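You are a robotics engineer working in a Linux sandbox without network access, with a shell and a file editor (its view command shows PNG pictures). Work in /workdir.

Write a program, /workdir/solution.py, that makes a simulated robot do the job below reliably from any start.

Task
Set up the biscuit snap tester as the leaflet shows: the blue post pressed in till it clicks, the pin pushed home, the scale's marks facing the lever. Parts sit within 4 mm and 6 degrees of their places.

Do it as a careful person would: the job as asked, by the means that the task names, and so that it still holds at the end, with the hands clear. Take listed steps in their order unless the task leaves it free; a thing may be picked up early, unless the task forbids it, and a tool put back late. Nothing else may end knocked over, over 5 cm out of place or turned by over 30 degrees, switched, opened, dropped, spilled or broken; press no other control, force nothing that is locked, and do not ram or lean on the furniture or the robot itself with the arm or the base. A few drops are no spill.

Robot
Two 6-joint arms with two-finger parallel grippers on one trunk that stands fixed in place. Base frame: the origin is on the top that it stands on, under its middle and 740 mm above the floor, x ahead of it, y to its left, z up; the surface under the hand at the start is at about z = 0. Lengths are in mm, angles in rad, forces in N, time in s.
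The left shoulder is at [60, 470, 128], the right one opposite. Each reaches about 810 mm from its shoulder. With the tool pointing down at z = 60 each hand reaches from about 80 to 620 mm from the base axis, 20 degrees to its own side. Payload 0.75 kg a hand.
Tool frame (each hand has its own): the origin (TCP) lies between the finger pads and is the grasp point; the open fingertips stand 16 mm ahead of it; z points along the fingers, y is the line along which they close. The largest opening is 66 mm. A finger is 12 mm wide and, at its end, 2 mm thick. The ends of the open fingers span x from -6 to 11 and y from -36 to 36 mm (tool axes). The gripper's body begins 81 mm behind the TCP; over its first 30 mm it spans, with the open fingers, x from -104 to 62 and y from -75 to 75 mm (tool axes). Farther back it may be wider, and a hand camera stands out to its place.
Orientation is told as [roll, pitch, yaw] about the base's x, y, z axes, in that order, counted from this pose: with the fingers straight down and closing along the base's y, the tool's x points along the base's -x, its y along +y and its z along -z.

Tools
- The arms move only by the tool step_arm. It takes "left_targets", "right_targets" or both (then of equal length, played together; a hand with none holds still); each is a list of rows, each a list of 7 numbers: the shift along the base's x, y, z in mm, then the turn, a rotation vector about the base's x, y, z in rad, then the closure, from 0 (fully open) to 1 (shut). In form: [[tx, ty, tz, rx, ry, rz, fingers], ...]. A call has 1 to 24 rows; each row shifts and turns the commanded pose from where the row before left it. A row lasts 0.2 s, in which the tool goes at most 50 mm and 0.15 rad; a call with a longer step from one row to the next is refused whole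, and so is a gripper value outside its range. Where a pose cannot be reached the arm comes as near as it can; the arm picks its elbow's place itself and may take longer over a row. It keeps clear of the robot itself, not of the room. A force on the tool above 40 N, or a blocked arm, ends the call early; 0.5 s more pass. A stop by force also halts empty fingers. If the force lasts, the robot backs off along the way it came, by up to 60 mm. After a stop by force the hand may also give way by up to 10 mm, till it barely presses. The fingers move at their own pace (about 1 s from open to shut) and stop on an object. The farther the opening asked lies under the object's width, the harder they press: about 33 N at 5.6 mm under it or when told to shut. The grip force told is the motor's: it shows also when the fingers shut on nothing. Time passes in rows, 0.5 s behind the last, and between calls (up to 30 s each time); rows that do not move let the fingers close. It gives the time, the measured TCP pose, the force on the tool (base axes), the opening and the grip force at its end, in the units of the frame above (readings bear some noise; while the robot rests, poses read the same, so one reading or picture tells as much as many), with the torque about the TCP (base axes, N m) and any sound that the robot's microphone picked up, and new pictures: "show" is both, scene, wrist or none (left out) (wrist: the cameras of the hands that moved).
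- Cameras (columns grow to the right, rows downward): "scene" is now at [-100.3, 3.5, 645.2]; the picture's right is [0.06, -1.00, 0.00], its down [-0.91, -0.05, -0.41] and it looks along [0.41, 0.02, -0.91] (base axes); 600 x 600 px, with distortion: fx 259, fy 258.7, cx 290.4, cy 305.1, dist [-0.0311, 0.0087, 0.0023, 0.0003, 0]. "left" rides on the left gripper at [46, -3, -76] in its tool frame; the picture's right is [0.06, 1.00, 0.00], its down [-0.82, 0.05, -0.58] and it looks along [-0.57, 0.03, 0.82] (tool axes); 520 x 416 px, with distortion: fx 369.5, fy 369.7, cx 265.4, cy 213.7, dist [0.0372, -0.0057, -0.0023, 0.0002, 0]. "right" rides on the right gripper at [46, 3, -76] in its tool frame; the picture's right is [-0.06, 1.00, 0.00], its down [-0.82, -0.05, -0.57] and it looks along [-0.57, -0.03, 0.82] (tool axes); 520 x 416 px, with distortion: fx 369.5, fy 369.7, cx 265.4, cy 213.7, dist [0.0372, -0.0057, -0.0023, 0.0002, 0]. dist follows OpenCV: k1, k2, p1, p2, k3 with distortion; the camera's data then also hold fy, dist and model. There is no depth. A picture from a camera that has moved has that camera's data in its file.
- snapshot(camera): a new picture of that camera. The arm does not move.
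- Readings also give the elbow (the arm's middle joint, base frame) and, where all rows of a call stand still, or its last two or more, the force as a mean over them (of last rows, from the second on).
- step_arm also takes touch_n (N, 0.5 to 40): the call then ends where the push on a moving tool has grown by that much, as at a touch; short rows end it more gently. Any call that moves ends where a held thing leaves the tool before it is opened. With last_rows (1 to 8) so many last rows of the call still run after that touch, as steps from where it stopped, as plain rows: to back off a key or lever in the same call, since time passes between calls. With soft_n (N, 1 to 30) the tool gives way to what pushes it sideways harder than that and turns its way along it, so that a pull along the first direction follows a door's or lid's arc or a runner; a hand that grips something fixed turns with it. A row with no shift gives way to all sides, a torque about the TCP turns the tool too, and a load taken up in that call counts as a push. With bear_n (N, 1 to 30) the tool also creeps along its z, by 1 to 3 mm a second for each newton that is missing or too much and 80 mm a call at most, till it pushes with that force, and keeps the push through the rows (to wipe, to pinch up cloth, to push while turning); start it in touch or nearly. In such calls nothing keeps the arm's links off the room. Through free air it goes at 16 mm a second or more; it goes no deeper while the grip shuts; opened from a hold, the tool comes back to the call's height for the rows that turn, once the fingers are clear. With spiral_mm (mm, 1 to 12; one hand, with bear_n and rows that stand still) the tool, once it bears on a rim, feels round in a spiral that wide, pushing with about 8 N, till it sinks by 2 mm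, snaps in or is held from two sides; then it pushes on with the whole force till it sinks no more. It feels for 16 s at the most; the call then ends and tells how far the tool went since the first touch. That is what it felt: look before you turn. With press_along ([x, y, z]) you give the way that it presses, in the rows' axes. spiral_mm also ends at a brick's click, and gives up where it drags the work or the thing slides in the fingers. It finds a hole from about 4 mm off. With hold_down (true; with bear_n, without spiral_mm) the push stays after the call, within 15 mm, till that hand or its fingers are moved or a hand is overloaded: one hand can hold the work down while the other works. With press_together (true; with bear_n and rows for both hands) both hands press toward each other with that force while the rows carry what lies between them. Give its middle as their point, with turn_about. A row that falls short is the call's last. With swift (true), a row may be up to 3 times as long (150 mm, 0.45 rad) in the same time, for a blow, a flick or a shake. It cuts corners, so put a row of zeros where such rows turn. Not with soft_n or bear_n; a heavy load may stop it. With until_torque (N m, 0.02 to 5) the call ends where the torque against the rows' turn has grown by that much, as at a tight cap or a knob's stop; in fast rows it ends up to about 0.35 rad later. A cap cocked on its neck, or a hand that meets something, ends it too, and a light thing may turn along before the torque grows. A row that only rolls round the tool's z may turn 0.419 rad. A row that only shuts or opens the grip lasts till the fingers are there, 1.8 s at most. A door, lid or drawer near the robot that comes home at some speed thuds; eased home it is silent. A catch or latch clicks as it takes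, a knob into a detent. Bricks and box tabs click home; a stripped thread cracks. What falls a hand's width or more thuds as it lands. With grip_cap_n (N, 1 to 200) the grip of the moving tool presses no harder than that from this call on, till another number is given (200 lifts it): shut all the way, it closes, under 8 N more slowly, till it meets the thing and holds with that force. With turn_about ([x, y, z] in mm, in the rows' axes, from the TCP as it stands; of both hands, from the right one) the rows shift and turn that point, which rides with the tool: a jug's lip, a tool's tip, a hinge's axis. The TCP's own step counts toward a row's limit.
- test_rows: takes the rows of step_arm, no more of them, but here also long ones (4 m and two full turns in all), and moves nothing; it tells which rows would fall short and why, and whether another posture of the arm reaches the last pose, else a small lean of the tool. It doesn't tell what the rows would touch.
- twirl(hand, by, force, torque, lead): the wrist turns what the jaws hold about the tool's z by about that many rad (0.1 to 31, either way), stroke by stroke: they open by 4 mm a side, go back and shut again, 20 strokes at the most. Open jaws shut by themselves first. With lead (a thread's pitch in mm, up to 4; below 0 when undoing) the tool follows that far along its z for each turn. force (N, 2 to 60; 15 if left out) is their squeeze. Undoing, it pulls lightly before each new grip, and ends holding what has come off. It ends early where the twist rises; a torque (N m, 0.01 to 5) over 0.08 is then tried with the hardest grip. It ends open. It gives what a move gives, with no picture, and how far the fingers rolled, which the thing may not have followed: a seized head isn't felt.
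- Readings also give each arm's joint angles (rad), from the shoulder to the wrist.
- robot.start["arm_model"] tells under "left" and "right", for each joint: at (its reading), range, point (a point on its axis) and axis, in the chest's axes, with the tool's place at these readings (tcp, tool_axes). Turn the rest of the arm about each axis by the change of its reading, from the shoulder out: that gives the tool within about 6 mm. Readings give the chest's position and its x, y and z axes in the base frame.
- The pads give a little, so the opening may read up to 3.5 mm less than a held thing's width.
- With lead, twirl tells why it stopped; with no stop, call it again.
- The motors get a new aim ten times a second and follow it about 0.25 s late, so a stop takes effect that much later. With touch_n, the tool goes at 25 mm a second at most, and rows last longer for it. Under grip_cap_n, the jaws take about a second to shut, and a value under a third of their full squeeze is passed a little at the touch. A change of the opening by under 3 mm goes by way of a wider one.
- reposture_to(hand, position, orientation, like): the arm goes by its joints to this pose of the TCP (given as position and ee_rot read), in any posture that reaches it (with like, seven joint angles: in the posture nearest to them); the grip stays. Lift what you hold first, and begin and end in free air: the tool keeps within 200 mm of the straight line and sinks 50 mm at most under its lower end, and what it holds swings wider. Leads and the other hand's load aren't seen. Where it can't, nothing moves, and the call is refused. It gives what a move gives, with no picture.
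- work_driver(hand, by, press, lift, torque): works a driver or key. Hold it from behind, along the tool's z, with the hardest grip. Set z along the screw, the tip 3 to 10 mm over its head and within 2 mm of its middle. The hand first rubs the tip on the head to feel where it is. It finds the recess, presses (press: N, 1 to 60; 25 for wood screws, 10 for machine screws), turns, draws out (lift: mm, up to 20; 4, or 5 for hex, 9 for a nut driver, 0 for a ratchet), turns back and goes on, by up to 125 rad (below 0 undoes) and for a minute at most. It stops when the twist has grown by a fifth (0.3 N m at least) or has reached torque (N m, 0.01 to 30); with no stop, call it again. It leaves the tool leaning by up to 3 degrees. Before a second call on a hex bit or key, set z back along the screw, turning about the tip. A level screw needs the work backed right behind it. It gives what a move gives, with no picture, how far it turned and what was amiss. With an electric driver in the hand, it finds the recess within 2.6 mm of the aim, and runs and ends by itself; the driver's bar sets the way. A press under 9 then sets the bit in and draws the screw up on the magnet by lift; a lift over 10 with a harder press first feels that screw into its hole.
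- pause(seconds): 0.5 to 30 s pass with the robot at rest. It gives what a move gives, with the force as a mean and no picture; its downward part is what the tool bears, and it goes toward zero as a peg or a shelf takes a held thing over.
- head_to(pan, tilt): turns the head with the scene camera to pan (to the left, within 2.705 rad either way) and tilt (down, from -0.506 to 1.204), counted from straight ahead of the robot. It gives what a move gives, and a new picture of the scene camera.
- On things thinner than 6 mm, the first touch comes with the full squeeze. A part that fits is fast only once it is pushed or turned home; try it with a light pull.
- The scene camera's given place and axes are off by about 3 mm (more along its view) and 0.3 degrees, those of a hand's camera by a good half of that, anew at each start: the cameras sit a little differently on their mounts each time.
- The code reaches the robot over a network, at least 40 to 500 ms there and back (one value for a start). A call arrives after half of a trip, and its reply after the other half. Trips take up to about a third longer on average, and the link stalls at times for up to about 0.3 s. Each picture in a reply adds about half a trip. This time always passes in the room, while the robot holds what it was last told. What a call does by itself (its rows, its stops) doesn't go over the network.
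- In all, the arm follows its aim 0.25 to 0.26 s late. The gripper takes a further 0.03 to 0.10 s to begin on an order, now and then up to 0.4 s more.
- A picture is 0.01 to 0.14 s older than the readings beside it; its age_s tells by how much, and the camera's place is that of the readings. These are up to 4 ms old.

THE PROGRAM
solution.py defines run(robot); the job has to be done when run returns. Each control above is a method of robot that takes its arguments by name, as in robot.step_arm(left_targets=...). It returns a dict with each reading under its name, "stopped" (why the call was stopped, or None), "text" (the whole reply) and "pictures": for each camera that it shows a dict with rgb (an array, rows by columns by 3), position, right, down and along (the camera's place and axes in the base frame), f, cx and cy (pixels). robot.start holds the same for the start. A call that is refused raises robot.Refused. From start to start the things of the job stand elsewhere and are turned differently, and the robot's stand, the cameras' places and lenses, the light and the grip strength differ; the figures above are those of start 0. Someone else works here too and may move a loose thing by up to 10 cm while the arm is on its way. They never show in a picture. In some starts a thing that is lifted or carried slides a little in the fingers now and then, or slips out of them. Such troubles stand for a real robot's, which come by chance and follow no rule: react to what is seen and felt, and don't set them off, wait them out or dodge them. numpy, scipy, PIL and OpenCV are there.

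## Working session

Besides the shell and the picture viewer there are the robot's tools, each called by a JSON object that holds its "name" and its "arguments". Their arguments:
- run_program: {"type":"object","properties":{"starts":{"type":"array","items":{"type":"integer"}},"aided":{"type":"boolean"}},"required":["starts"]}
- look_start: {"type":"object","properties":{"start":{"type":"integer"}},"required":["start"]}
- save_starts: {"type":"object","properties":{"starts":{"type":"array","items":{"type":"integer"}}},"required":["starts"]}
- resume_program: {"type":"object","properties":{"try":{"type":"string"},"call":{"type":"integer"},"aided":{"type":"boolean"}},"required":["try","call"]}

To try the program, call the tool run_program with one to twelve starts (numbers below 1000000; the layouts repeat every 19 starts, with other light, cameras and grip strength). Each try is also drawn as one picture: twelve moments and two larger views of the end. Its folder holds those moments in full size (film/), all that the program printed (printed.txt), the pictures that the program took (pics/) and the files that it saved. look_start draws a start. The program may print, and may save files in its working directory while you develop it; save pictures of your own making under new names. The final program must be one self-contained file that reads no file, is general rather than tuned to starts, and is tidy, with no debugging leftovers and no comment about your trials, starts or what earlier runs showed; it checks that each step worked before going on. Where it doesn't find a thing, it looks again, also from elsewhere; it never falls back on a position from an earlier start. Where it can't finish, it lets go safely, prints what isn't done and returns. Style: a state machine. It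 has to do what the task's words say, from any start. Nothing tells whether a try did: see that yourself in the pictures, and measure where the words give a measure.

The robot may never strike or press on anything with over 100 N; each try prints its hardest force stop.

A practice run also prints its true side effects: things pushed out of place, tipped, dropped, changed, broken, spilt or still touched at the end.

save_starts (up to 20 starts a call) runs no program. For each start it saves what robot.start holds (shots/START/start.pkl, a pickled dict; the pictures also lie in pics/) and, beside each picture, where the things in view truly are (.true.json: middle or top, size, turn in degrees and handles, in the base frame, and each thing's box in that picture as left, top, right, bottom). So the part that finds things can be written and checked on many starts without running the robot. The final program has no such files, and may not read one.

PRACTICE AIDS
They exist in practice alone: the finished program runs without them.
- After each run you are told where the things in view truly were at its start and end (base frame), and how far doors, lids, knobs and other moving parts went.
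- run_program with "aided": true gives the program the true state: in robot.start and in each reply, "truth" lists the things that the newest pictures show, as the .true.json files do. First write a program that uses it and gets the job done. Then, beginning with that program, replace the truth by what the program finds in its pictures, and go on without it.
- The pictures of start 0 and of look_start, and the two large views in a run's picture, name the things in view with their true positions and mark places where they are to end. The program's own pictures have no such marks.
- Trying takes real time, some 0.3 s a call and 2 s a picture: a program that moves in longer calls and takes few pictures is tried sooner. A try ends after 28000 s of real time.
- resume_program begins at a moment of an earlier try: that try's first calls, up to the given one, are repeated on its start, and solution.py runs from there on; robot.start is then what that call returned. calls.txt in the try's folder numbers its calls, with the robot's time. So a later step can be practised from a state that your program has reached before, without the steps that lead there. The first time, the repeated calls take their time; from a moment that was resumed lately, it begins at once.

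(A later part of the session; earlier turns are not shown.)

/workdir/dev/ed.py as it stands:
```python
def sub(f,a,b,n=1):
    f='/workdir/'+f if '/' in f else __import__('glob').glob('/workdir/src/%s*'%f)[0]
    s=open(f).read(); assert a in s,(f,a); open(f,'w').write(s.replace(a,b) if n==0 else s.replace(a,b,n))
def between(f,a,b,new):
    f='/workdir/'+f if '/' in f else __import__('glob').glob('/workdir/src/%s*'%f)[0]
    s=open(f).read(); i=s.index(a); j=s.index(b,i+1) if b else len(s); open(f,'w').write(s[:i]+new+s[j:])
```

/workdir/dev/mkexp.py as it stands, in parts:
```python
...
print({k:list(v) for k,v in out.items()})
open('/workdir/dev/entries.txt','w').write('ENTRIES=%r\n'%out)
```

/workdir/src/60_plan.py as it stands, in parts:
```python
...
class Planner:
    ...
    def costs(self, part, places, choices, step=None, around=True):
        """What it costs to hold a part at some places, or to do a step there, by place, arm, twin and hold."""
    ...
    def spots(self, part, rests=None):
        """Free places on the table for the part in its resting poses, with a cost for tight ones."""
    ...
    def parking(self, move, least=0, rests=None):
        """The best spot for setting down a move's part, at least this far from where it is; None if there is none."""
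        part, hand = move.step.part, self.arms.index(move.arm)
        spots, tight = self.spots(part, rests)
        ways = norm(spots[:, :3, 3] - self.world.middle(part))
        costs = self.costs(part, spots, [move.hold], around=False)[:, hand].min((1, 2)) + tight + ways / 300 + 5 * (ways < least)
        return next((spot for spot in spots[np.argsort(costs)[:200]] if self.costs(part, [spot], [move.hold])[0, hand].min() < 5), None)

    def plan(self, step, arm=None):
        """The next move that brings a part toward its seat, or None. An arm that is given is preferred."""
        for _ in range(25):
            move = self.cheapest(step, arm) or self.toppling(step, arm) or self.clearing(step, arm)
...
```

```bash
cd /workdir && cat src/21_models.py && cat > /tmp/e8.py <<'E'
import sys; sys.path.insert(0,'/workdir/dev')
from ed import *
sub('60','''        costs = self.costs(part, spots, [move.hold], around=False)[:, hand].min((1, 2)) + tight + ways / 300 + 5 * (ways < least)
        return next((spot for spot in spots[np.argsort(costs)[:200]] if self.costs(part, [spot], [move.hold])[0, hand].min() < 5), None)
''','''        costs = self.costs(part, spots, [move.hold], around=False)[:, hand].min((1, 2))
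        for spot in spots[np.argsort(costs + tight + ways / 300 + 5 * (ways < least))[:200]]:
            if self.costs(part, [spot], [move.hold])[0, hand].min() < max(costs.min() + 2, 5):
                return spot
        return None
''')
E
python3 /tmp/e8.py; cd dev; ./rq plan '025*95:95'; grep -n "RECOVER\|GIVEUP" ../runs/025_start95/log.txt | tail -12;  for s in 96 103 110 101 102 98; do echo $s; grep  "RECOVER\|GIVEUP\|FINISH" ../runs/025_start$s/log.txt | tail -3; done
```

```text
def pocket(x, y, length, width):
    return Block((x - length / 2, x + length / 2), (y - width / 2, y + width / 2), (8, 20), hollow=True)


def prong(xs, ys, foot, top, chamfer):
    inset = [(a + chamfer + 0.05, b - chamfer - 0.05) for a, b in (xs, ys)]
    return Block(xs, ys, (foot, top - chamfer)), Wedge((top - chamfer, xs, ys), (top, *inset))


def fork(length, width, floor, top):
    xs = (-length / 2, length / 2)
    return (Block(length, width, (0, floor)), *prong(xs, (-width / 2, -6.8), floor, top, 1.9),
            *prong(xs, (6.8, width / 2), floor, top, 1.9))


def disc(width, height):
    return Shape("brass", Block(width, width, (0, height), axis=2), Block(9.7, 9.7, (0, height), axis=2, hollow=True))


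@cache
def fingers(width):
    near, splay = width / 2, 5 * (1 - width / 66)
    return Shape("dark", *(Wedge((-60, (-14.5, 26.8), sorted((s * (near + splay), s * (near + 22.2)))),
                                 (16.3, (-1.6, 8.4), sorted((s * near, s * (near + 2))))) for s in (1, -1)))


SHAPES = {
    "base": Shape("white", Block(310, 120, (0, 20)), pocket(-115, 0, 27, 33), pocket(0, 0, 71, 39),
                  pocket(0, 31, 45, 13), pocket(0, -31, 45, 13), pocket(68, 0, 17, 29), pocket(118, 44, 45, 17)),
    "cup": Shape("white", Block(70, 38, (0, 28), fillet=1.2, corner=4),
                 Block(64, 32, (3, 28), hollow=True, fillet=1.2, corner=1.5)),
    "support": Shape("red", Block(44, 12, (0, 40)), *prong((-22, -15.7), (-6, 6), 40, 45, 1.4),
                     *prong((15.7, 22), (-6, 6), 40, 45, 1.4)),
    "guide": Shape("green", *fork(16, 28, 48.7, 85)),
    "pivot": Shape("blue", *fork(26, 32, 62.5, 87), Block(8.9, 32, (67.55, 76.45), axis=1, hollow=True)),
    "scale": Shape("white", Block(44, 16, (0, 21), fillet=0.3), Block(44, 6, (21, 100), fillet=0.8)),
    "biscuit": Shape("wood", Block(29, 82, (0, 11), fillet=1.8, corner=2)),
    "rest": Shape("wood", Block(60, 100, (0, 3)), Block(16, 56, (3, 13))),
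    "lever": Shape("metal", Block((-117.7, 119.5), 12, 18), Block((-139.5, -117.7), 26, 18, colour="dark"),
                   Block((119.5, 139.5), 20, 18), Wedge((-21, (8.5, 14.5), (-6, 6)), (-9, (3, 20), (-6, 6)), "dark"),
                   Block((125, 134), 9, 18, axis=2, hollow=True), Block((-108, -99), 12, 9, axis=1, hollow=True)),
    "pin": Shape("brass", Block(18, (-16, 0), 18, axis=1, fillet=1.2),
                 Block(7.8, (0, 38), 7.8, axis=1, fillet=2.7, colour="metal")),
    "holder": Shape("wood", Block(200, 120, (0, 18)), Block((41.5, 50.5), (-34.5, -25.5), (3, 18), axis=2, hollow=True),
                    Block((-81, -67), (21, 49), (18, 34)), Block((67, 81), (21, 49), (18, 34)),
                    Block((-75, -55), (-38, -8), (18, 30))),
    "carrier": Shape("dark", Block(52, 52, (12, 16), axis=2), Block(8, 8, (16, 60), axis=2, fillet=2.7, colour="metal"),
                     Block(8, 8, (0, 12), axis=2, colour="metal")),
    "large": disc(50, 12), "medium": disc(37, 11.8), "small": disc(28, 10.6),
    "leaflet": Shape("white", Wedge((0, (-210, 210), (-100, 97)), (265, (-210, 210), (34, 39)))),
    "mast": Shape("metal", Block(112, 112, (0, 60), axis=2), Block(80, 80, (60, 115), axis=2),
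                  Wedge((115, (-30, 22), (-22, 22)), (560, (-150, -100), (-18, 18)))),
    "stand": Shape("dark", Block((-200, 40), 204, (0, 20)), Block(210, 210, (0, 20), axis=2),
                   Block(150, 150, (20, 80), axis=2), Block(110, 110, (80, 160), axis=2)),
}
CRADLES = {"holder": {"lever": (3.5, 35, 43), "pin": (-65, -42, 34)}, "rest": {"biscuit": (0, 0, 13.3)}}
FLOORS = ("base", *CRADLES)  # things that a part may fall onto
RED_BAND = np.array(list(product(range(-15, 16, 6), [-3], (30, 35, 40))))  # on the scale's marked side


95 p95 lever T .72 (was .71) 47.6s sh.82 z27 up[. 0 -1.] low 18.0 plan lever w12 c1.6 relay 7s
36:  22    65 RECOVER cup left
105:  68   164 RECOVER support 1 left
222: 132   317 RECOVER support 2 left
281: 170   396 RECOVER support 2 left
487: 299   722 RECOVER guide left
575: 353   843 RECOVER pivot left
650: 399   952 RECOVER biscuit left
682: 432  1022   GIVEUP biscuit
703: 444  1050 RECOVER lever right
96
 697  1795 RECOVER medium right
 836  2068 RECOVER small right
 884  2169 FINISH small left
103
 771  1924 RECOVER large right
 832  2037 RECOVER medium right
 883  2135 FINISH medium left
110
 804  2112 RECOVER medium right
 861  2237 RECOVER small right
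 906  2344 FINISH small left
101
 598  1402 RECOVER scale left
 697  1621 RECOVER carrier right
 719  1666 FINISH carrier right
102
 837  2120 RECOVER medium right
 919  2293 RECOVER small right
 985  2444 FINISH small left
98
 507  1176 RECOVER carrier right
 582  1365 RECOVER large right
 725  1752 FINISH large right
```

```bash
cd /workdir && cat dev/build.py dev/foot.py dev/x7.py; cat dev/fake.py | head -60
```

```text
"""build.py [final] [truth] [resume=RUN:CALL] -> solution.py"""
import glob,sys,pickle,base64,zlib
s=''.join(open(f).read() for f in sorted(glob.glob('/workdir/src/*.py')))
if 'final' not in sys.argv:
    opt={a:True for a in sys.argv[1:] if '=' not in a}
    for a in sys.argv:
        if a.startswith('resume='):
            run,call=a[7:].split(':'); n,name,b=[x for x in pickle.load(open(glob.glob(f'/workdir/runs/{run}/states.pkl')[0],'rb')) if x[0]==int(call)][0]
            opt.update(n=n,name=name,state=base64.b64encode(zlib.compress(b)).decode())
    s+='\nOPT=%r\n'%opt+open('/workdir/dev/foot.py').read()
    for a in sys.argv:
        if a.startswith('extra='): s+=open(a[6:]).read()
compile(s,'solution.py','exec'); open('/workdir/solution.py','w').write(s); print(len(s.split('\n')),'lines')

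# ======== dev footer
import pickle, time, traceback, sys
np.set_printoptions(precision=1,suppress=True,linewidth=200)
TN={'tester base':'base','guide post':'guide','biscuit support':'support','crumb cup':'cup','scale plate':'scale','finger biscuit':'biscuit','lever arm':'lever','pivot pin':'pin','weight carrier':'carrier','large weight':'large','medium weight':'medium','small weight':'small','pivot post':'pivot','leaflet':'leaflet','lever holder':'holder','biscuit rest':'rest'}
def tpose(t):
    n=TN[t['name']]; R=rot(Z*t['yaw']*DEG)
    off={'lever':[0,0,-6],'pin':[0,11,0]}.get(n,[0,0,t['size'][2]/2])
    p=np.array(t['centre'])-R@off
    if n not in('lever','pin') and t['tilt']==0: p[2]=t['foot_top_z'][0]
    return n,pose(p,R)
class DEV: free=True; log=None; n=0; clock=0; pics=[]; sees=[]; moves=[]; job=None; truth=None; states=[]; replies=[]
def L(*a): print('%4d %5.0f'%(DEV.n,DEV.clock),*a,file=DEV.log); DEV.log.flush()
def dd(e): return np.r_[e[:3],e[3:]/DEG]
class Spy:
    def __init__(s,r): s.r=r; s.start=r.start; s.Refused=r.Refused; s.keep(r.start)
    def keep(s,r):
        r2=dict(r); r2['pictures']={}
        for c,p in (r.get('pictures') or {}).items():
            p['no']=len(DEV.pics); q=dict(p); q['rgb']=cv2.imencode('.jpg',np.asarray(p['rgb'])[...,2::-1],[cv2.IMWRITE_JPEG_QUALITY,97,cv2.IMWRITE_JPEG_SAMPLING_FACTOR,cv2.IMWRITE_JPEG_SAMPLING_FACTOR_444])[1]; q['call']=DEV.n; q['cam']=c; q['truth']=r.get('truth'); DEV.pics.append(q)
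            DEV.truth=r.get('truth')
    def __getattr__(s,k):
        def f(**kw):
            r=getattr(s.r,k)(**kw); DEV.n+=1; DEV.clock=r.get('clock',DEV.clock); s.keep(r)
            extra={a:b for a,b in r.items() if a not in s.start and 'mean force' not in a and 'allow a turn' not in a and 'stops so far' not in a and 'hardest' not in a and a!='truth'}
            odd=[l for l in r['text'].split('\n') if l.split(':')[0] not in r]
            if extra or odd or r.get('stopped'): L('  !!',k,r.get('stopped'),extra,odd)
            return r
        return f
def wrap(cls,name):
    def deco(g):
        f=getattr(cls,name); setattr(cls,name,lambda s,*a,**k: g(f,s,*a,**k))
    return deco
@wrap(Sight,'__init__')
def _(f,s,world,camera,data,*a,**k): f(s,world,camera,data,*a,**k); s.no=data['no']
@wrap(Sight,'find')
def _(f,s,name,riders,slack=0):
    prior=s.world.pose(name,s.camera); t=time.process_time(); keep=[]; g=globals()['match']
    def spy(*a,**k): keep.append(a); return g(*a,**k)
    globals()['match']=spy
    try: m=f(s,name,riders,slack)
    finally: globals()['match']=g
    R=np.kron(np.eye(2),prior[:3,:3].T); kinds={id(v):k for k,v in SHAPES.items()}
    DEV.sees.append(dict(no=s.no,name=name,riders=[(kind_of(r),s.world.pose(r,name)[:3,3]) for r in riders],prior=prior,cov=keep[0][3],T=m.T,score=m.score,parent=s.world.parent[name],screens=[(kinds.get(id(a),round(2*a.solids[0].low[1])),b,c) for a,b,c in keep[0][4]]))
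    L('   see#%d p%d'%(len(DEV.sees)-1,s.no),name+'+'*len(riders),'wide' if np.ndim(slack) else '','sc %.2f sur %.0f len %.0f'%(m.score,m.surprise,m.length),dd(R@offset(m.T,prior)),'%.1fs'%(time.process_time()-t)); return m
@wrap(Search,'best')
def _(f,s,name): r=f(s,name); s.merit=r.merit; return r
@wrap(Search,'find')
def _(f,s,name):
    t=time.process_time(); r=f(s,name); T=s.world.pose(name)
    L('   search p%d'%s.sight.no,name,r,'%.2f'%s.merit,T[:3,3] if r else '','up %.2f'%T[2,2],'%.1fs'%(time.process_time()-t)); return r
@wrap(Sight,'sees_band')
def _(f,s): r=f(s); L('   band',r); return r
@wrap(Arm,'trim')
def _(f,s,tip,goal,tol,*a,**k):
    n=DEV.n; R=np.kron(np.eye(2),goal[:3,:3].T); e0=dd(R@offset(s.pose@tip,goal)); r=f(s,tip,goal,tol,*a,**k)
    L('  trim %d calls %.1f'%(DEV.n-n,r),e0,'->',dd(R@offset(s.pose@tip,goal))); return r
@wrap(Arm,'press')
def _(f,s,*a,**k):
    DEV.free=False
    try: return f(s,*a,**k)
    finally: DEV.free=True
@wrap(Fitting,'go')
def _(f,s,*a,**k):
    DEV.free=False
    try: return f(s,*a,**k)
    finally: DEV.free=True
@wrap(Arm,'follow')
def _(f,s,path,pace=1.0,**k):
    q0,o0,free=s.q,s.order,DEV.free; f(s,path,pace,**k)
    DEV.moves.append(dict(n=DEV.n,side=s.side,q0=q0,o0=o0,edges=s.leads(s.q),pace=pace,path=np.array(path),q=s.q,o=s.order,free=free,load=s.load,force=s.reply.get(s.side+'_mean force')))
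    j=DEV.job
    if not free: L('  push',(path[-1]-q0)*1e3,'miss',(s.q-path[-1])*1e3,'F',s.reply.get(s.side+'_mean force'),'at',dd(Fitting(s,j.step).error()) if s.load and j.move.spot is None else s.pose[:3,3])
@wrap(Arm,'shut')
def _(f,s,*a): f(s,*a); L('  shut',s.width,s.reply[s.side+'_gripper_force'])
@wrap(Arm,'open')
def _(f,s,w,*a): f(s,w,*a); L('  open %.1f'%w,s.width)
def hook(st):
    @wrap(Job,st.name.lower())
    def _(f,s):
        L(st.name,s.step.part if s.step else '',s.arm.side if s.arm else '')
        r=s.robot; s.robot=None
        for a in s.arms: a.robot=None; a.reply={k:v for k,v in a.reply.items() if k!='pictures'}
        if st.name in('CHOOSE','FIT','FINISH','GRASP','RECOVER','CHECK'): DEV.states.append((DEV.n,st.name,dump(s)))
        s.robot=r
        for a in s.arms: a.robot=r
        out=f(s)
        if st.name in('CHOOSE','APPROACH') and s.move and out.name in('APPROACH','GRASP'):
            T=s.world.pose(s.part)@s.move.hold.T; L('  plan',s.part,s.move.arm.side,'w',s.move.hold.width,'lean %.0f cost %.1f'%(np.arctan2(-T[2,0],-T[2,2])/DEG,s.move.hold.cost),T[:3,3],'spot',None if s.move.spot is None else s.move.spot[:3,3])
        if st.name=='CALIBRATE': L('  cal',np.array([offset(s.world.local[n],l)[3:]@a for n,l,a in zip(s.arm.nodes,s.arm.chain.links,Chain.AXES)])/DEG,offset(s.world.local[s.arm.nodes[0]],s.arm.chain.links[0])[:3])
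        if st.name=='CHECK' and s.move.spot is None: L('  seat',dd(offset(s.world.pose(s.part,s.step.host),pose(s.step.seat))))
        return out
def dump(j):
    w=dict(j.world.__dict__); w['cov']=w['cov'].astype(np.float64)[np.triu_indices(len(w['cov']))]
    d={k:v for k,v in j.__dict__.items() if k not in('robot','world','arms','planner','step','goal','move','arm')}
    return pickle.dumps(dict(world=w,job=d,arms=[{k:v for k,v in a.__dict__.items() if k not in('robot','world','chain')} for a in j.arms],step=STEPS.index(j.step) if j.step else None,arm=j.arms.index(j.arm) if j.arm else None,move=j.move and (j.move.hold.T,j.move.hold.width,j.move.spot)))
def restore(j,b):
    d=pickle.loads(b); n=6*len(d['world']['rows']); c=np.zeros((n,n)); c[np.triu_indices(n)]=d['world']['cov']; d['world']['cov']=c+np.triu(c,1).T
    j.world.__dict__.update(d['world']); j.__dict__.update(d['job'])
    for a,x in zip(j.arms,d['arms']): a.__dict__.update(x)
    j.step=None if d['step'] is None else STEPS[d['step']]; j.arm=None if d['arm'] is None else j.arms[d['arm']]
    j.move=d['move'] and Move(j.step,j.arm,Hold(d['move'][0],d['move'][1],0),d['move'][2]); j.goal=next(s for s in STEPS if s.part not in j.done)
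def truth_survey(s):
    for a in s.arms: a.park()
    r=s.robot.head_to(pan=0,tilt=1.0); rng=np.random.default_rng(DEV.n); sup=[n for n in('support 1','support 2') if n not in s.done]
    for t in r['truth']:
        if t['name'] not in TN: continue
        n,W=tpose(t)
        if n=='support':
            if t['foot_top_z'][0]>3 or not sup: continue
            n=sup.pop(0)
        if n in s.done or (n=='base' and s.world.known('base')): continue
        s.world.stand(n,nudge(W,rng.standard_normal(6)*[2,2,0,0,0,(.5 if n in('base','lever','holder','leaflet') else 4)*DEG]),3,1 if n in('base','lever','holder') else 5)
    s.surveyed=s.scale_read=True; s.places=[]
    return State.CHOOSE
if OPT.get('truth'): Job.survey=truth_survey
for _st in State:
    if _st is not State.END: hook(_st)
def run(robot):
    DEV.log=open('log.txt','w'); t0=time.time()
    try:
        spy=Spy(robot)
        if 'state' in OPT: spy.start=dict(spy.start,pictures={c:dict(right=X,down=Y,along=Z,position=Z) for c in('left','right')})
        j=DEV.job=Job(spy)
        if 'state' in OPT:
            import base64,zlib
            restore(j,zlib.decompress(base64.b64decode(OPT['state']))); DEV.n=OPT['n']; j.run(State[OPT['name']])
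        else: j.run()
    except Exception: traceback.print_exc(file=sys.stdout); L(traceback.format_exc())
    finally:
        pickle.dump(dict(pics=DEV.pics,sees=DEV.sees,moves=DEV.moves),open('dev.pkl','wb')); pickle.dump(DEV.states,open('states.pkl','wb'))
        print('calls',DEV.n,'pics',len(DEV.pics),'sim',DEV.clock,'cpu %.0f real %.0f'%(time.process_time(),time.time()-t0))
STEPS=STEPS[:7]
"""smoke test with a kinematic fake robot (match returns its prior)"""
import json,os,sys,pickle
src=open('/workdir/solution.py').read(); os.makedirs('/tmp/fk',exist_ok=True); os.chdir('/tmp/fk'); exec(compile(src,'/workdir/solution.py','exec'))
S=int(sys.argv[1])
class Fake:
    class Refused(Exception): pass
    def __init__(s):
        s.start=pickle.load(open(f'/workdir/shots/{S}/start.pkl','rb')); s.r=dict(s.start); s.r['text']='clock: 0'; s.t=0
        s.truth=json.load(open(f'/workdir/shots/{S}/pics/000_scene.true.json'))['things']
        s.ch={h:Chain((60,y,128)) for h,y in(('left',470),('right',-470))}
        s.cmd={h:pose(s.start[h+'_position'],Rotation.from_euler('xyz',s.start[h+'_ee_rot']).as_matrix()@DOWN) for h in s.ch}; s.q={h:s.ch[h].joints(s.cmd[h]) for h in s.ch}
    def head_to(s,**k): return dict(s.r,pictures={'scene':dict(s.start['pictures']['scene'])},truth=s.truth)
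    def reposture_to(s,hand,position,orientation,like):
        s.cmd[hand]=pose(position,Rotation.from_euler('xyz',orientation).as_matrix()@DOWN); return s.step_arm(**{hand+'_targets':[[0.]*7]})
    def test_rows(s,**k): assert len(list(k.values())[0])<=24; return dict(s.r,text='every row is in reach',pictures={})
    def step_arm(s,show=None,**k):
        s.r=dict(s.r,pictures={})
        for h in s.ch:
            a=DEV.job.arms[h=='right']; s.E={h:a.leads(a.order)-a.learnt} if h+'_targets' in k else {}
            for row in k.get(h+'_targets',[]):
                assert norm(row[:3])<=50 and norm(row[3:6])<=.15 and 0<=row[6]<=1,row
                json.dumps(row); s.cmd[h]=nudge(s.cmd[h],np.array(row[:6])); q=s.ch[h].joints(s.cmd[h]); E=s.E.get(h); s.q[h]=np.clip(s.q[h],q-E[1],q-E[0]); s.r['clock']+=.2
                T=s.ch[h].tool(s.q[h]); s.r[h+'_position']=T[:3,3].round(1).tolist(); s.r[h+'_ee_rot']=Rotation.from_matrix(T[:3,:3]@DOWN).as_euler('xyz').round(3).tolist()
                s.r[h+'_joint angles']=np.insert(s.q[h]*np.where([1,0,0,1,0,1],-1 if h=='left' else 1,1),2,0).round(3).tolist(); s.r[h+'_width']=66*(1-row[6]) if row[6]<1 else DEV.job.move.hold.width-1
                if show: s.r['pictures']={h:dict(s.start['pictures'][h])}
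        s.r['clock']+=.7; return dict(s.r,heard='snap') if DEV.job.arm.load=='pivot' or DEV.job.arm.closure==.97 else dict(s.r,heard='pop') if DEV.job.arm.load=='scale' else s.r
class M:
    def __init__(s,picture,shape,prior,cov,screens=(),**k):
        s.T=prior; s.outline=Outline(picture,shape,prior,screens); s.length=s.outline.length; s.share=s.outline.share; s.score=s.merit=.95; s.surprise=0; s.information=np.linalg.inv(spread(.2,.2)); s.pull=np.zeros(6)
match=M
_pp=Fitting.push_pin
def pp(s,a): _pp(s,a); s.line_up(0,(.5,.5,.5,1,10,1)); return True
Fitting.push_pin=pp
run(Fake())
```

```bash
cd /workdir && cat src/10_math.py src/15_kinematics.py src/40_belief.py
```

```text
"""Sets up the biscuit snap tester, part by part, in the leaflet's order.

Edge models of the parts are laid onto the camera pictures. One Kalman filter holds where the things are and how far
the arms' readings are off. The state machine at the end (Job) fetches, seats and checks each part.
"""
import re
from contextlib import suppress
from copy import copy
from dataclasses import dataclass
from enum import Enum, auto
from functools import cache
from itertools import product

import cv2
import numpy as np
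from scipy.spatial.transform import Rotation

X, Y, Z = np.eye(3)
DEG = np.pi / 180
DOWN = np.diag([-1.0, 1.0, -1.0])


# ---------------------------------------------------------------- poses (4 x 4, mm and rad)

def rot(vector):
    return cv2.Rodrigues(np.array(vector, float))[0]


def rotvec(matrix):
    return Rotation.from_matrix(matrix).as_rotvec()


def pose(position=(0, 0, 0), axes=np.eye(3)):
    T = np.eye(4)
    T[:3, :3], T[:3, 3] = axes, position
    return T


def turn(vector):
    return pose(axes=rot(vector))


def skew(vector):
    return np.cross(np.eye(3), vector)


def inv(T):
    return np.linalg.inv(T)


def carry(T, points):
    """Points taken from the frame T into its parent frame."""
    return np.asarray(points) @ T[:3, :3].T + T[:3, 3]


def nudge(T, step):
    """T shifted by step[:3] and turned about its own origin by step[3:], in the parent's axes."""
    return pose(T[:3, 3] + step[:3], rot(step[3:]) @ T[:3, :3])


def raised(T, height):
    return pose(height * Z) @ T


def withdrawn(tool, length, lengthwise=False):
    """A tool pose moved up in the plane of its pads, or else back, so that the fingers slide off what lies between them."""
    return pose(length * (-tool[:3, 2] if lengthwise else unit(Z - tool[2, 1] * tool[:3, 1]))) @ tool


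def offset(T, origin):
    """The step that nudges origin to T."""
    return np.r_[T[:3, 3] - origin[:3, 3], rotvec(T[:3, :3] @ origin[:3, :3].T)]


def norm(vectors):
    return np.linalg.norm(vectors, axis=-1)


def unit(vectors):
    return vectors / np.maximum(norm(vectors), 1e-9)[..., None]


def ramp(value, low, high):
    return np.clip((value - low) / (high - low), 0, 1)


def spread(shift, angle):
    """Covariance of a pose from its deviations in mm and degrees."""
    return np.diag(np.r_[np.ones(3) * shift, np.ones(3) * angle * DEG] ** 2)


def about(point, cov):
    """Covariance of a pose whose turns go about a point away from its origin."""
    lever = np.eye(6)
    lever[:3, 3:] = skew(point)
    return lever @ cov @ lever.T


# ---------------------------------------------------------------- arm geometry

class Chain:
    """An arm's six joints: waist, shoulder, elbow, forearm roll, wrist pitch, wrist roll."""

    CRANK, UPPER, FORE, HAND, REACH = 59.5, 300.0, 300.0, 200.0, 595.0
    AXES = (Z, Y, Y, Z, Y, Z)
    LOW = np.array([-2.7, -1.6, 0.57, -2.2, 0.25, -2.9])
    HIGH = np.array([2.7, 1.17, 2.9, 2.2, 2.12, 2.9])
    SPARE = np.array([0.1, 0.03, 0.1, 0.1, 0.06, 0.13])

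    def __init__(self, shoulder):
        self.shoulder = np.array(shoulder, float)
        self.links = [pose(shift) for shift in
                      (self.shoulder, 0 * Z, (self.CRANK, 0, self.UPPER), self.FORE * Z, 0 * Z, 0 * Z, self.HAND * Z)]

    def frames(self, q, links):
        """The frame behind each joint, then the tool's."""
        frames = [np.eye(4)]
        for link, axis, angle in zip(links, self.AXES, q):
            frames.append(frames[-1] @ link @ turn(axis * angle))
        return frames[1:] + [frames[-1] @ links[-1]]

    def tool(self, q):
        return self.frames(q, self.links)[-1]

    def wrist(self, T):
        return T[..., :3, 3] - self.HAND * T[..., :3, 2] - self.shoulder

    def joints(self, T):
        """Joint angles for one tool pose or an array of them."""
        x, y, z = np.moveaxis(self.wrist(T), -1, 0)
        upper, crank = np.hypot(self.CRANK, self.UPPER), np.arctan2(self.CRANK, self.UPPER)
        bend = np.arccos(np.clip((x * x + y * y + z * z - upper ** 2 - self.FORE ** 2) / (2 * upper * self.FORE), -1, 1))
        rise = np.arctan2(np.hypot(x, y), z) - np.arctan2(self.FORE * np.sin(bend), upper + self.FORE * np.cos(bend))
        waist, slope = np.arctan2(y, x), rise + bend
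        across = np.stack([-np.sin(waist), np.cos(waist), 0 * waist], -1)
        along = np.stack([np.cos(waist) * np.sin(slope), np.sin(waist) * np.sin(slope), np.cos(slope)], -1)
        M = np.stack([np.cross(across, along), across, along], -2) @ T[..., :3, :3]
        return np.stack([waist, rise - crank, bend + crank, np.arctan2(M[..., 1, 2], M[..., 0, 2]),
                         np.arccos(np.clip(M[..., 2, 2], -1, 1)), np.arctan2(M[..., 2, 1], -M[..., 2, 0])], -1)

    def body_room(self, T):
        """How far the palm is from where the robot would stop it short of the arm's stand, or the forearm short of the mast."""
        q = self.joints(T)
        waist, rise = q[..., 0], q[..., 1] + np.arctan2(self.CRANK, self.UPPER)
        elbow = self.UPPER * np.stack([np.cos(waist) * np.sin(rise), np.sin(waist) * np.sin(rise), np.cos(rise)], -1)
        forearm = self.shoulder + np.linspace(elbow, self.wrist(T), 5)
        mast = norm(np.cross(forearm - 27 * X, rot(-15 * DEG * Y) @ Z)).min(0) - 95
        return np.minimum(norm(T[..., :3, 3] - 80 * T[..., :3, 2] - self.shoulder + 58 * Z) - 180, mast)

    def strain(self, T):
        """A cost that grows near the ends of the arm's reach and is infinite beyond them."""
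        q, reach, body = self.joints(T), norm(self.wrist(T)), self.body_room(T)
        room = np.minimum(q - self.LOW, self.HIGH - q).min(-1)
        cost = 1.5 * ramp(reach, 540, self.REACH) ** 2 + ramp(reach, 260, 180) + ramp(room, 0.2, 0) + 3 * ramp(body, 25, -25)
        return np.where((room > 0) & (body > -25), cost, np.inf)

    def nearest(self, T):
        """Joint angles that come as near to a tool pose as the arm can."""
        wrist = self.wrist(T)
        beyond = unit(wrist) * max(norm(wrist) - self.REACH - 4, 0)
        return np.clip(self.joints(pose(-beyond) @ T), self.LOW - self.SPARE, self.HIGH + self.SPARE)


# ---------------------------------------------------------------- what is known

class Belief:
    """The poses of a tree of named frames, with one joint covariance. The frame None is the robot's base frame."""

    def __init__(self):
        self.parent, self.local, self.drive, self.rows = {}, {}, {}, {}
        self.cov = np.zeros((0, 0))

    def put(self, name, parent, T, cov):
        """Sets a frame anew, forgetting what was known of it."""
        if name not in self.rows:
            self.rows[name] = slice(len(self.cov), len(self.cov) + 6)
            self.cov = np.pad(self.cov, (0, 6))
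        rows = self.rows[name]
        self.cov[rows], self.cov[:, rows] = 0, 0
        self.cov[rows, rows] = cov
        self.parent[name], self.local[name], self.drive[name] = parent, T, np.eye(4)

    def pose(self, name, frame=None):
        if frame is not None:
            return inv(self.pose(frame)) @ self.pose(name)
        return np.eye(4) if name is None else self.pose(self.parent[name]) @ self.local[name] @ self.drive[name]

    def slopes(self, name, frame):
        """How the pose of one frame in another changes with the errors of all frames."""
        H = np.zeros((6, len(self.cov)))
        point, back = self.pose(name)[:3, 3], self.pose(frame)[:3, :3].T
        for node, sign in ((name, 1), (frame, -1)):
            while node is not None:
                above = self.pose(self.parent[node])
                R, arm = back @ above[:3, :3], back @ ((above @ self.local[node])[:3, 3] - point)
                H[:, self.rows[node]] += sign * np.block([[R, skew(arm) @ R], [0 * R, R]])
                node = self.parent[node]
        return H

    def doubt(self, name, frame):
        H = self.slopes(name, frame)
        return H @ self.cov @ H.T

    def loosen(self, name, cov):
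        self.cov[self.rows[name], self.rows[name]] += cov

    def fade(self, name, keep, cov):
        """Lets a passing error die away toward zero, with cov as its usual size."""
        rows = self.rows[name]
        self.local[name] = nudge(np.eye(4), keep * offset(self.local[name], np.eye(4)))
        self.cov[rows] *= keep
        self.cov[:, rows] *= keep
        self.loosen(name, (1 - keep ** 2) * cov)

    def attach(self, name, parent):
        """Lets a frame ride on another from now on."""
        change = np.eye(len(self.cov))
        change[self.rows[name]] = self.slopes(name, parent)
        self.cov = change @ self.cov @ change.T
        self.local[name], self.parent[name] = self.pose(name, parent), parent

    def fuse(self, name, frame, seen, information, pull=0):
        """Takes in a measurement of one frame's pose in another."""
        start, step = dict(self.local), np.zeros(len(self.cov))
        for _ in range(3):
            H = self.slopes(name, frame)
            gain = self.cov @ H.T @ np.linalg.inv(np.eye(6) + information @ H @ self.cov @ H.T)
            step = gain @ (pull + information @ (offset(seen, self.pose(name, frame)) + H @ step))
            self.local = {node: nudge(start[node], step[rows]) for node, rows in self.rows.items()}
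        self.cov = self.cov - gain @ information @ H @ self.cov
        self.cov = (self.cov + self.cov.T) / 2
```

```bash
cd /workdir && cat src/20_shapes.py src/30_vision.py
```

```text
# ---------------------------------------------------------------- shapes

class Block:
    """A box; with an axis, the cylinder that fills it. A hollow one is cut out of the others."""

    def __init__(self, xs, ys, zs, axis=None, fillet=0.0, hollow=False, colour=None, corner=None):
        self.low, self.high = np.array([s if np.ndim(s) else (-s / 2, s / 2) for s in (xs, ys, zs)], float).T
        self.middle, self.half = (self.low + self.high) / 2, (self.high - self.low) / 2
        self.axis, self.fillet, self.hollow, self.colour = axis, fillet, hollow, colour
        self.corner = fillet if corner is None else corner

    def moved(self, shift, colour):
        return Block(*zip(self.low + shift, self.high + shift), self.axis, self.fillet, self.hollow,
                     self.colour or colour, self.corner)

    def distance(self, points):
        d = np.abs(points - self.middle)
        if self.axis is None:
            d = d - self.half
        else:
            a, b, c = np.roll([0, 1, 2], -self.axis)
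            d = np.stack([d[..., a] - self.half[a], np.hypot(d[..., b], d[..., c]) - self.half[b]], -1)
        return norm(np.maximum(d, 0)) + np.minimum(d.max(-1), 0)

    def span(self, eye, rays, grow):
        """Where the rays eye + t * ray, t from 0 to 1, enter and leave the block."""
        half, eye = np.maximum(self.half + grow, 0.01), eye - self.middle
        rays = np.where(np.abs(rays) < 1e-9, 1e-9, rays)
        t0, t1 = (-half - eye) / rays, (half - eye) / rays
        enter, leave = np.minimum(t0, t1).max(1), np.maximum(t0, t1).min(1)
        if self.axis is not None:
            flat = np.arange(3) != self.axis
            a, b = (rays[:, flat] ** 2).sum(1), rays[:, flat] @ eye[flat]
            root = np.sqrt(np.maximum(b * b - a * (eye[flat] @ eye[flat] - half[flat][0] ** 2), 0))
            enter, leave = np.maximum(enter, (-b - root) / a), np.minimum(leave, (root - b) / a)
        return np.maximum(enter, 0), np.minimum(leave, 1)

    def rims(self, pitch):
        """Points on the edges, each with the normals of its two faces and its fillet."""
        axes = np.eye(3)
        if self.axis is not None:
            a, b, c = np.roll([0, 1, 2], -self.axis)
            for end in (axes[a], -axes[a]):
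                for angle in np.linspace(0, 2 * np.pi, max(24, int(6.3 * self.half[b] / pitch)), endpoint=False):
                    out = np.cos(angle) * axes[b] + np.sin(angle) * axes[c]
                    yield self.middle + (out + end) * self.half, out, end, self.fillet
            return
        for a, b, c in ((0, 1, 2), (1, 2, 0), (2, 0, 1)):
            length = max(self.half[a] - max(0.8, self.fillet if a == 2 else self.corner), 0)
            for u in (axes[b], -axes[b]):
                for w in (axes[c], -axes[c]):
                    for along in np.linspace(-length, length, max(2, int(2 * self.half[a] / pitch + 0.4))):
                        yield (self.middle + along * axes[a] + (u + w) * self.half, u, w,
                               self.corner if a == 2 else self.fillet)


class Wedge:
    """A box that tapers along z: two sections, each given as (z, xs, ys)."""

    axis, hollow = None, False

    def __init__(self, first, second, colour=None):
        self.colour = colour
        self.corners = np.array([[(xs[i], ys[j], z) for i, j in ((0, 0), (1, 0), (1, 1), (0, 1))]
                                 for z, xs, ys in (first, second)], float)
        a, b = self.corners
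        self.low, self.high = self.corners.min((0, 1)), self.corners.max((0, 1))
        self.normals = np.r_[unit(np.cross(np.roll(a, -1, 0) - a, b - a)), [-Z, Z]]
        self.levels = (self.normals * np.r_[a, a[:1], b[:1]]).sum(1)

    def moved(self, shift, colour):
        return Wedge(*((c[0, 2], c[:2, 0], c[1:3, 1]) for c in self.corners + shift), self.colour or colour)

    def distance(self, points):
        beyond = norm(np.maximum(np.maximum(self.low - points, points - self.high), 0))
        faces = (points @ self.normals.T - self.levels).max(-1)
        return np.where(beyond > 0, np.maximum(faces, beyond), faces)

    def span(self, eye, rays, grow):
        rate = rays @ self.normals.T
        t = (self.levels + grow - self.normals @ eye) / np.where(np.abs(rate) < 1e-9, 1e-9, rate)
        return np.where(rate <= -1e-9, t, 0).max(1).clip(0), np.where(rate > -1e-9, t, 1).min(1).clip(None, 1)

    def rims(self, pitch):
        (a, b), n = self.corners, self.normals
        for i in range(4):
            for start, end, u, w in ((a[i], b[i], n[(i - 1) % 4], n[i]), (a[i], a[(i + 1) % 4], n[i], n[4]),
                                     (b[i], b[(i + 1) % 4], n[i], n[5])):
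                for point in np.linspace(start, end, int(norm(end - start) / pitch) + 2)[1:-1]:
                    yield point, u, w, 0.0


class Shape:
    """A thing made of blocks, with the edges that a camera can see of it."""

    PITCH = 1.5

    def __init__(self, colour, *blocks):
        self.colour = colour
        self.solids = [b for b in blocks if not b.hollow]
        self.hollows = [b for b in blocks if b.hollow]
        self.bulk = [b for b in self.solids if b.colour in (None, colour)]
        self.low = np.min([b.low for b in self.solids], 0)
        self.high = np.max([b.high for b in self.solids], 0)
        self.middle, self.radius = (self.low + self.high) / 2, norm(self.high - self.low) / 2
        rims = [rim + (b.colour or colour,) for b in blocks for rim in b.rims(self.PITCH)]
        point, u, w, fillet, colours = (np.array(column) for column in zip(*rims))
        signs = np.array([(1, 1), (1, -1), (-1, 1), (-1, -1)])
        filled = np.stack([self.holds(point + 0.2 * (a * u + b * w)) for a, b in signs], 1)
        keep = filled.sum(1) == 1
        sign = -signs[filled.argmax(1)]
        self.point, self.fillet, self.colours = point[keep], fillet[keep], colours[keep]
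        self.u, self.w = (u * sign[:, :1])[keep], (w * sign[:, 1:])[keep]
        self.flanks = [b for b in self.solids if b.axis is not None]

    def distance(self, points):
        return np.min([b.distance(points) for b in self.solids], 0)

    def holds(self, points):
        inside = self.distance(points) < 0
        for block in self.hollows:
            inside &= block.distance(points) > 0
        return inside

    def hides(self, eye, points, grow):
        rays, hidden = points - eye, np.zeros(len(points), bool)
        gaps = [b.span(eye, rays, 0.3 - min(grow, 0)) for b in self.hollows]
        for block in self.solids:
            enter, leave = block.span(eye, rays, min(grow, 0) if gaps else grow)
            depth = leave - enter
            for a, b in gaps:
                depth = depth - np.maximum(np.minimum(b, leave) - np.maximum(a, enter), 0)
            hidden |= depth > 1e-4
        return hidden

    def outline(self, eye):
        """Visible edge points with their tangents, outward normals, colours and whether they are contours."""
        sight = unit(eye - self.point)
        a, b = (self.u * sight).sum(1), (self.w * sight).sum(1)
        seen, contour = np.maximum(a, b) > 0.05, np.minimum(a, b) < 0.05
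        out = unit(np.where(contour[:, None], np.abs(b)[:, None] * self.u + np.abs(a)[:, None] * self.w,
                            self.u + self.w))
        point = self.point + self.fillet[:, None] * (out - self.u - self.w)
        rows = [[v[seen] for v in (point, np.cross(self.u, self.w), out, self.colours, contour)]]
        for block in self.flanks:
            axis, radius = np.eye(3)[block.axis], block.half[block.axis - 1]
            toward = (eye - block.middle) * (1 - axis)
            lean = min(radius / max(norm(toward), 1e-6), 1)
            along = np.arange(1 - block.half[block.axis], block.half[block.axis] - 0.9, self.PITCH)
            for side in (1, -1) if lean < 1 else ():
                out = lean * unit(toward) + side * np.sqrt(1 - lean ** 2) * np.cross(axis, unit(toward))
                rows.append([block.middle + radius * out + along[:, None] * axis]
                            + [np.repeat([v], len(along), 0) for v in (axis, out, block.colour or self.colour, True)])
        rows = [np.concatenate(column) for column in zip(*rows)]
        free = ~self.hides(eye, rows[0] + 0.9 * rows[2], -0.3)
        return [column[free] for column in rows]


# ---------------------------------------------------------------- pictures

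class Picture:
    """A camera picture, freed of its colour cast, with the maps that the searches use."""

    # hue, its tolerance, the usual least saturation, the least of a pale face
    HUES = {"red": (2, 13, 0.36, 0.2), "green": (135, 55, 0.28, 0.1), "blue": (218, 25, 0.34, 0.14),
            "brass": (50, 18, 0.45, 0.3), "wood": (33, 15, 0.26, 0.22)}
    BINS = 8

    def __init__(self, data):
        rgb = np.asarray(data["rgb"], np.float32)[..., :3]
        few = rgb[::4, ::4].reshape(-1, 3)
        grey = few[(few.min(1) > 0.68 * few.max(1)) & (few.min(1) > 15) & (few.max(1) < 245)]
        cast = np.median(grey / grey.mean(1, keepdims=True), 0) if len(grey) > 200 else np.ones(3)
        self.rgb = cv2.GaussianBlur(rgb / cast.astype(np.float32), (0, 0), 0.6)
        self.size = np.array(rgb.shape[1::-1])
        self.focal = np.array([data["f"], data.get("fy", data["f"])])
        self.centre = np.array([data["cx"], data["cy"]])
        self.lens = np.array(data.get("dist", np.zeros(5)), float)
        self.maps = {}

    def halved(self):
        half = copy(self)
        half.rgb, half.focal, half.centre, half.maps = cv2.pyrDown(self.rgb), self.focal / 2, self.centre / 2, {}
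        half.size = np.array(half.rgb.shape[1::-1])
        return half

    def project(self, points):
        depth = np.maximum(points[..., 2], 1.0)
        x, y = np.clip(points[..., 0] / depth, -2, 2), np.clip(points[..., 1] / depth, -2, 2)
        k1, k2, p1, p2, k3 = self.lens
        r = x * x + y * y
        return np.stack([x * k + 2 * p1 * x * y + p2 * (r + 2 * x * x),
                         y * k + 2 * p2 * x * y + p1 * (r + 2 * y * y)], -1) * self.focal + self.centre

    def within(self, pixels, border=3):
        return np.all((pixels >= border) & (pixels < self.size - border), -1)

    def colour(self, name, pale=False):
        """How well each pixel suits a colour, from 0 to 1. Glossy faces that mirror something bright look pale."""
        if (name, pale) not in self.maps:
            hue, saturation, value = cv2.split(cv2.cvtColor(self.rgb + 3, cv2.COLOR_RGB2HSV))
            if name in self.HUES:
                middle, width, least, palest = self.HUES[name]
                slack = 3 / (saturation + 0.01) if pale else 0
                fit = (ramp(np.abs((hue - middle + 180) % 360 - 180) - slack, 1.3 * width, 0.8 * width)
                       * ramp(saturation / (palest if pale else least), 0.65, 1.15))
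            else:
                table = np.percentile(value[::4, ::4], 35)
                fit = {"white": ramp(saturation, 0.38, 0.25) * ramp(value, 0.9 * min(table, 60), 1.5 * min(table, 60)),
                       "dark": ramp(saturation, 0.38, 0.25) * ramp(value, 150, 100),
                       "metal": np.ones_like(value)}[name]
            self.maps[name, pale] = fit.astype(np.float32)
        return self.maps[name, pale]

    def edges(self):
        """For each direction, how near each pixel is to an edge with that normal."""
        if "edges" not in self.maps:
            gx, gy = (cv2.Sobel(self.rgb, cv2.CV_32F, *d, scale=1 / 8) for d in ((1, 0), (0, 1)))
            layers = np.stack([contrast(gx * np.cos(a) + gy * np.sin(a), self.rgb)
                               for a in np.arange(self.BINS, dtype=np.float32) * np.pi / self.BINS])
            best = layers.max(0) + 1e-6
            layers = (best / (best + 0.04) * ramp(layers / best, 0.75, 0.93)).astype(np.float32)
            self.maps["edges"] = np.stack([cv2.GaussianBlur(cv2.dilate(v, np.ones((3, 3))), (0, 0), 1.2) for v in layers])
        return self.maps["edges"]


def contrast(slope, rgb):
    """Edge strength from a colour slope: relative to the brightness, with changes of hue counting more."""
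    light = slope.mean(-1)
    tint = ((slope - light[..., None]) ** 2).sum(-1)
    return np.sqrt(light ** 2 + 2 * tint) / (rgb.mean(-1) + 25)


def sample(image, pixels):
    pixels = pixels.astype(np.float32)
    return cv2.remap(image, pixels[..., 0], pixels[..., 1], cv2.INTER_LINEAR, borderMode=cv2.BORDER_REPLICATE)


class Outline:
    """The edges of a shape at the pose T (camera frame) as they should show in a picture."""

    def __init__(self, picture, shape, T, screens=(), most=500):
        self.picture, self.T = picture, T
        rows = shape.outline(inv(T)[:3, 3])
        points = carry(T, rows[0])
        pixels = picture.project(points)
        along = picture.project(points + 0.1 * rows[1] @ T[:3, :3].T) - pixels
        length = norm(along) * 10 * shape.PITCH
        keep = np.flatnonzero(picture.within(pixels) & (points[:, 2] > 20) & (length > 0.1))
        for screen, place, grow in screens:
            back = inv(place)
            keep = keep[~screen.hides(back[:3, 3], carry(back, points[keep]), grow)]
        self.share = len(keep) / max(len(points), 1)
        length = np.minimum(length[keep], 5)
        self.length = length.sum()
        step = max(self.length / most, 1.0)
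        keep = keep[np.flatnonzero(np.diff(np.r_[0, np.cumsum(length) // step]))]
        self.weight = self.length / max(len(keep), 1)
        self.local, self.tangent, out, self.colours, self.contour = (column[keep] for column in rows)
        self.pixels, self.normal = pixels[keep], unit(along[keep, ::-1] * [1, -1])
        outward = picture.project(points[keep] + 0.1 * out @ T[:3, :3].T) - self.pixels
        self.normal *= np.where((outward * self.normal).sum(1) < 0, -1, 1)[:, None]

    def slopes(self, T):
        """How far each edge point lies along its normal at the pose T, and how that changes with T."""
        points = carry(T, self.local)
        moved = ((self.picture.project(points) - self.pixels) * self.normal).sum(1)
        n = self.normal * self.picture.focal / points[:, 2:]
        n = np.c_[n, -(n * points[:, :2]).sum(1) / points[:, 2]]
        return moved, np.c_[n, np.cross(points - T[:3, 3], n)]

    def tint(self, pixels, pale):
        """How well the picture has each edge's own colour at these pixels (one row for each edge point)."""
        fit = np.ones(pixels.shape[:2], np.float32)
        for name in set(self.colours):
            rows = self.colours == name
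            fit[rows] = sample(self.picture.colour(name, pale), pixels[rows])
        return fit

    def crossings(self, reach):
        """Edges of the picture along each normal: their distances, their credit, and how much of the colour lies beyond."""
        steps = np.arange(-reach - 3, reach + 3.1, 0.5)
        line = self.pixels[:, None] + steps[:, None] * self.normal[:, None]
        side = (self.normal[:, ::-1] * [1, -1])[:, None] * min(self.weight / 2.5, 1.5)
        rgb = sum(sample(self.picture.rgb, line + k * side) for k in (-1, 0, 1)) / 3
        slope = rgb[:, 6:-4] - rgb[:, 4:-6]
        sharp = contrast(slope, np.zeros(3))
        before, here, after = sharp[:, :-2], sharp[:, 1:-1], sharp[:, 2:]
        peak = (here > before) & (here >= after)
        where = steps[6:-6] + 0.25 * peak * (after - before) / np.maximum(2 * here - before - after, 1e-9)
        strength = contrast(slope, rgb[:, 5:-5])[:, 1:-1]
        inner, outer = self.tint(line[:, 2:-10], True), self.tint(line[:, 11:-1], False)
        vivid = (np.isin(self.colours, ("red", "green", "blue", "brass")) & self.contour)[:, None]
        credit = strength ** 2 / (strength ** 2 + 0.022 ** 2) * (0.15 + 0.85 * inner)
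        return where, credit * peak, vivid * outer

    def best_shift(self, axes, reach):
        """The shift in the plane of two axes (camera frame, mm) that lays the outline best on the edges, and its score."""
        picture, rows = self.picture, slice(None, None, max(len(self.pixels) // 100, 1))
        points, normal, colours = carry(self.T, self.local[rows]), self.normal[rows], self.colours[rows]
        pitch = 2 * points[:, 2].mean() / picture.focal[0]
        count = int(np.clip(reach / pitch, 3, 30))
        shifts = np.array(list(product(range(-count, count + 1), repeat=2))) @ axes * pitch
        at = picture.project((points[:, None] + shifts).astype(np.float32))
        layer = np.round(np.arctan2(normal[:, 1], normal[:, 0]) * picture.BINS / np.pi).astype(int) % picture.BINS
        u, v = np.clip(at + 0.5, 0, picture.size - 1).astype(int).transpose(2, 0, 1)
        tint = np.ones(u.shape, np.float32)
        for name in set(colours):
            same = colours == name
            tint[same] = sample(picture.colour(name, True), at[same] - 1.5 * normal[same, None])
        score = np.where(picture.within(at, 0), picture.edges()[layer[:, None], v, u] * (0.2 + 0.8 * tint), 0.3)
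        score = np.average(score, 0, np.where(self.contour[rows], 1, 0.5)) - 0.04 * (norm(shifts) / count / pitch) ** 2
        return shifts[score.argmax()], score.max()


class Match:
    """A shape laid onto a picture's edges, starting at T and held to a prior pose by its covariance."""

    SWELL = 0.3  # pixels by which blur may widen or narrow a whole contour

    def __init__(self, picture, shape, T, prior, cov, screens, widths=(3.0, 1.6, 0.9, 0.7)):
        self.T, self.score, self.length, self.share, self.surprise = T, 0.0, 0.0, 0.0, 0.0
        stiffness = np.linalg.inv(cov)
        for width in widths:
            outline = Outline(picture, shape, T, screens)
            if len(outline.pixels) < 12:
                return
            where, plain, beyond = outline.crossings(np.ceil(2.5 * width))
            credit = plain * (1 - 0.5 * beyond)
            trust = np.where(outline.contour, 1, 0.4) * outline.weight / 4
            for _ in range(4):
                moved, J = outline.slopes(T)
                gap = where - moved[:, None]
                near = credit * np.exp(-0.5 * (gap / width) ** 2)
                vote = (near * credit) ** 2
                miss = (vote * gap).sum(1) / (vote.sum(1) + 1e-12)
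                weight = trust * near.max(1) / (near.max(1) + 0.15) / max(width, 0.8) ** 2
                swell = weight * outline.contour
                shared = J.T @ swell / (swell.sum() + 1 / self.SWELL ** 2)
                self.information = J.T @ (J * weight[:, None]) - np.outer(shared, J.T @ swell)
                self.pull = J.T @ (weight * miss) - shared * (swell @ miss)
                step = np.linalg.solve(self.information + stiffness, self.pull - stiffness @ offset(T, prior))
                self.T, T = T, nudge(T, step)
        self.outline = outline
        self.hits = (plain * (1 - 0.25 * beyond) * np.exp(-0.5 * (gap / 1.1) ** 2)).max(1)
        self.score, self.length, self.share = np.average(self.hits, weights=trust), outline.length, outline.share
        self.surprise = offset(self.T, prior) @ stiffness @ offset(self.T, prior)

    @property
    def merit(self):
        return self.score - 0.003 * self.surprise

    @property
    def support(self):
        return self.score * self.length


def match(picture, shape, prior, cov, screens=()):
    """The best match of a shape near a prior pose (camera frame), searched as widely as cov asks."""
    best = Match(picture, shape, prior, prior, cov, screens)
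    outline = Outline(picture, shape, prior, screens)
    if len(outline.pixels) < 12:
        return best
    draws = np.random.default_rng(0).standard_normal((24, 6)) @ np.linalg.cholesky(cov).T
    moves = np.array([picture.project(carry(nudge(prior, d), outline.local)) - outline.pixels for d in draws])
    sway = np.sqrt((moves.mean(1) ** 2).sum(1).mean())
    warp = np.sqrt(((moves - moves.mean(1, keepdims=True)) ** 2).sum(2).mean())
    if sway + warp < 2.5:
        return best
    seeds = []
    for draw in [np.zeros(6)] + list(draws[:int(np.clip(4 * (warp - 1), 0, 24))]):
        T = nudge(prior, draw)
        middle, wanted = carry(T, outline.local.mean(0)), carry(prior, outline.local.mean(0))
        T[:3, 3] += wanted * middle[2] / wanted[2] - middle
        trial = Outline(picture, shape, T, screens, 200)
        if len(trial.pixels) >= 12:
            shift, score = trial.best_shift(np.array([X, Y]), 2.5 * sway * middle[2] / picture.focal[0])
            seeds.append((score, pose(shift) @ T))
    seeds.sort(key=lambda seed: -seed[0])
    return max([best] + [Match(picture, shape, T, prior, cov, screens, (4.0, 2.5, 1.5, 0.9, 0.7)) for _, T in seeds[:4]],
               key=lambda m: m.merit)


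def camera_pose(data):
    left, _, right = np.linalg.svd(np.array([data["right"], data["down"], data["along"]]).T)
    return pose(data["position"], left @ right)
```

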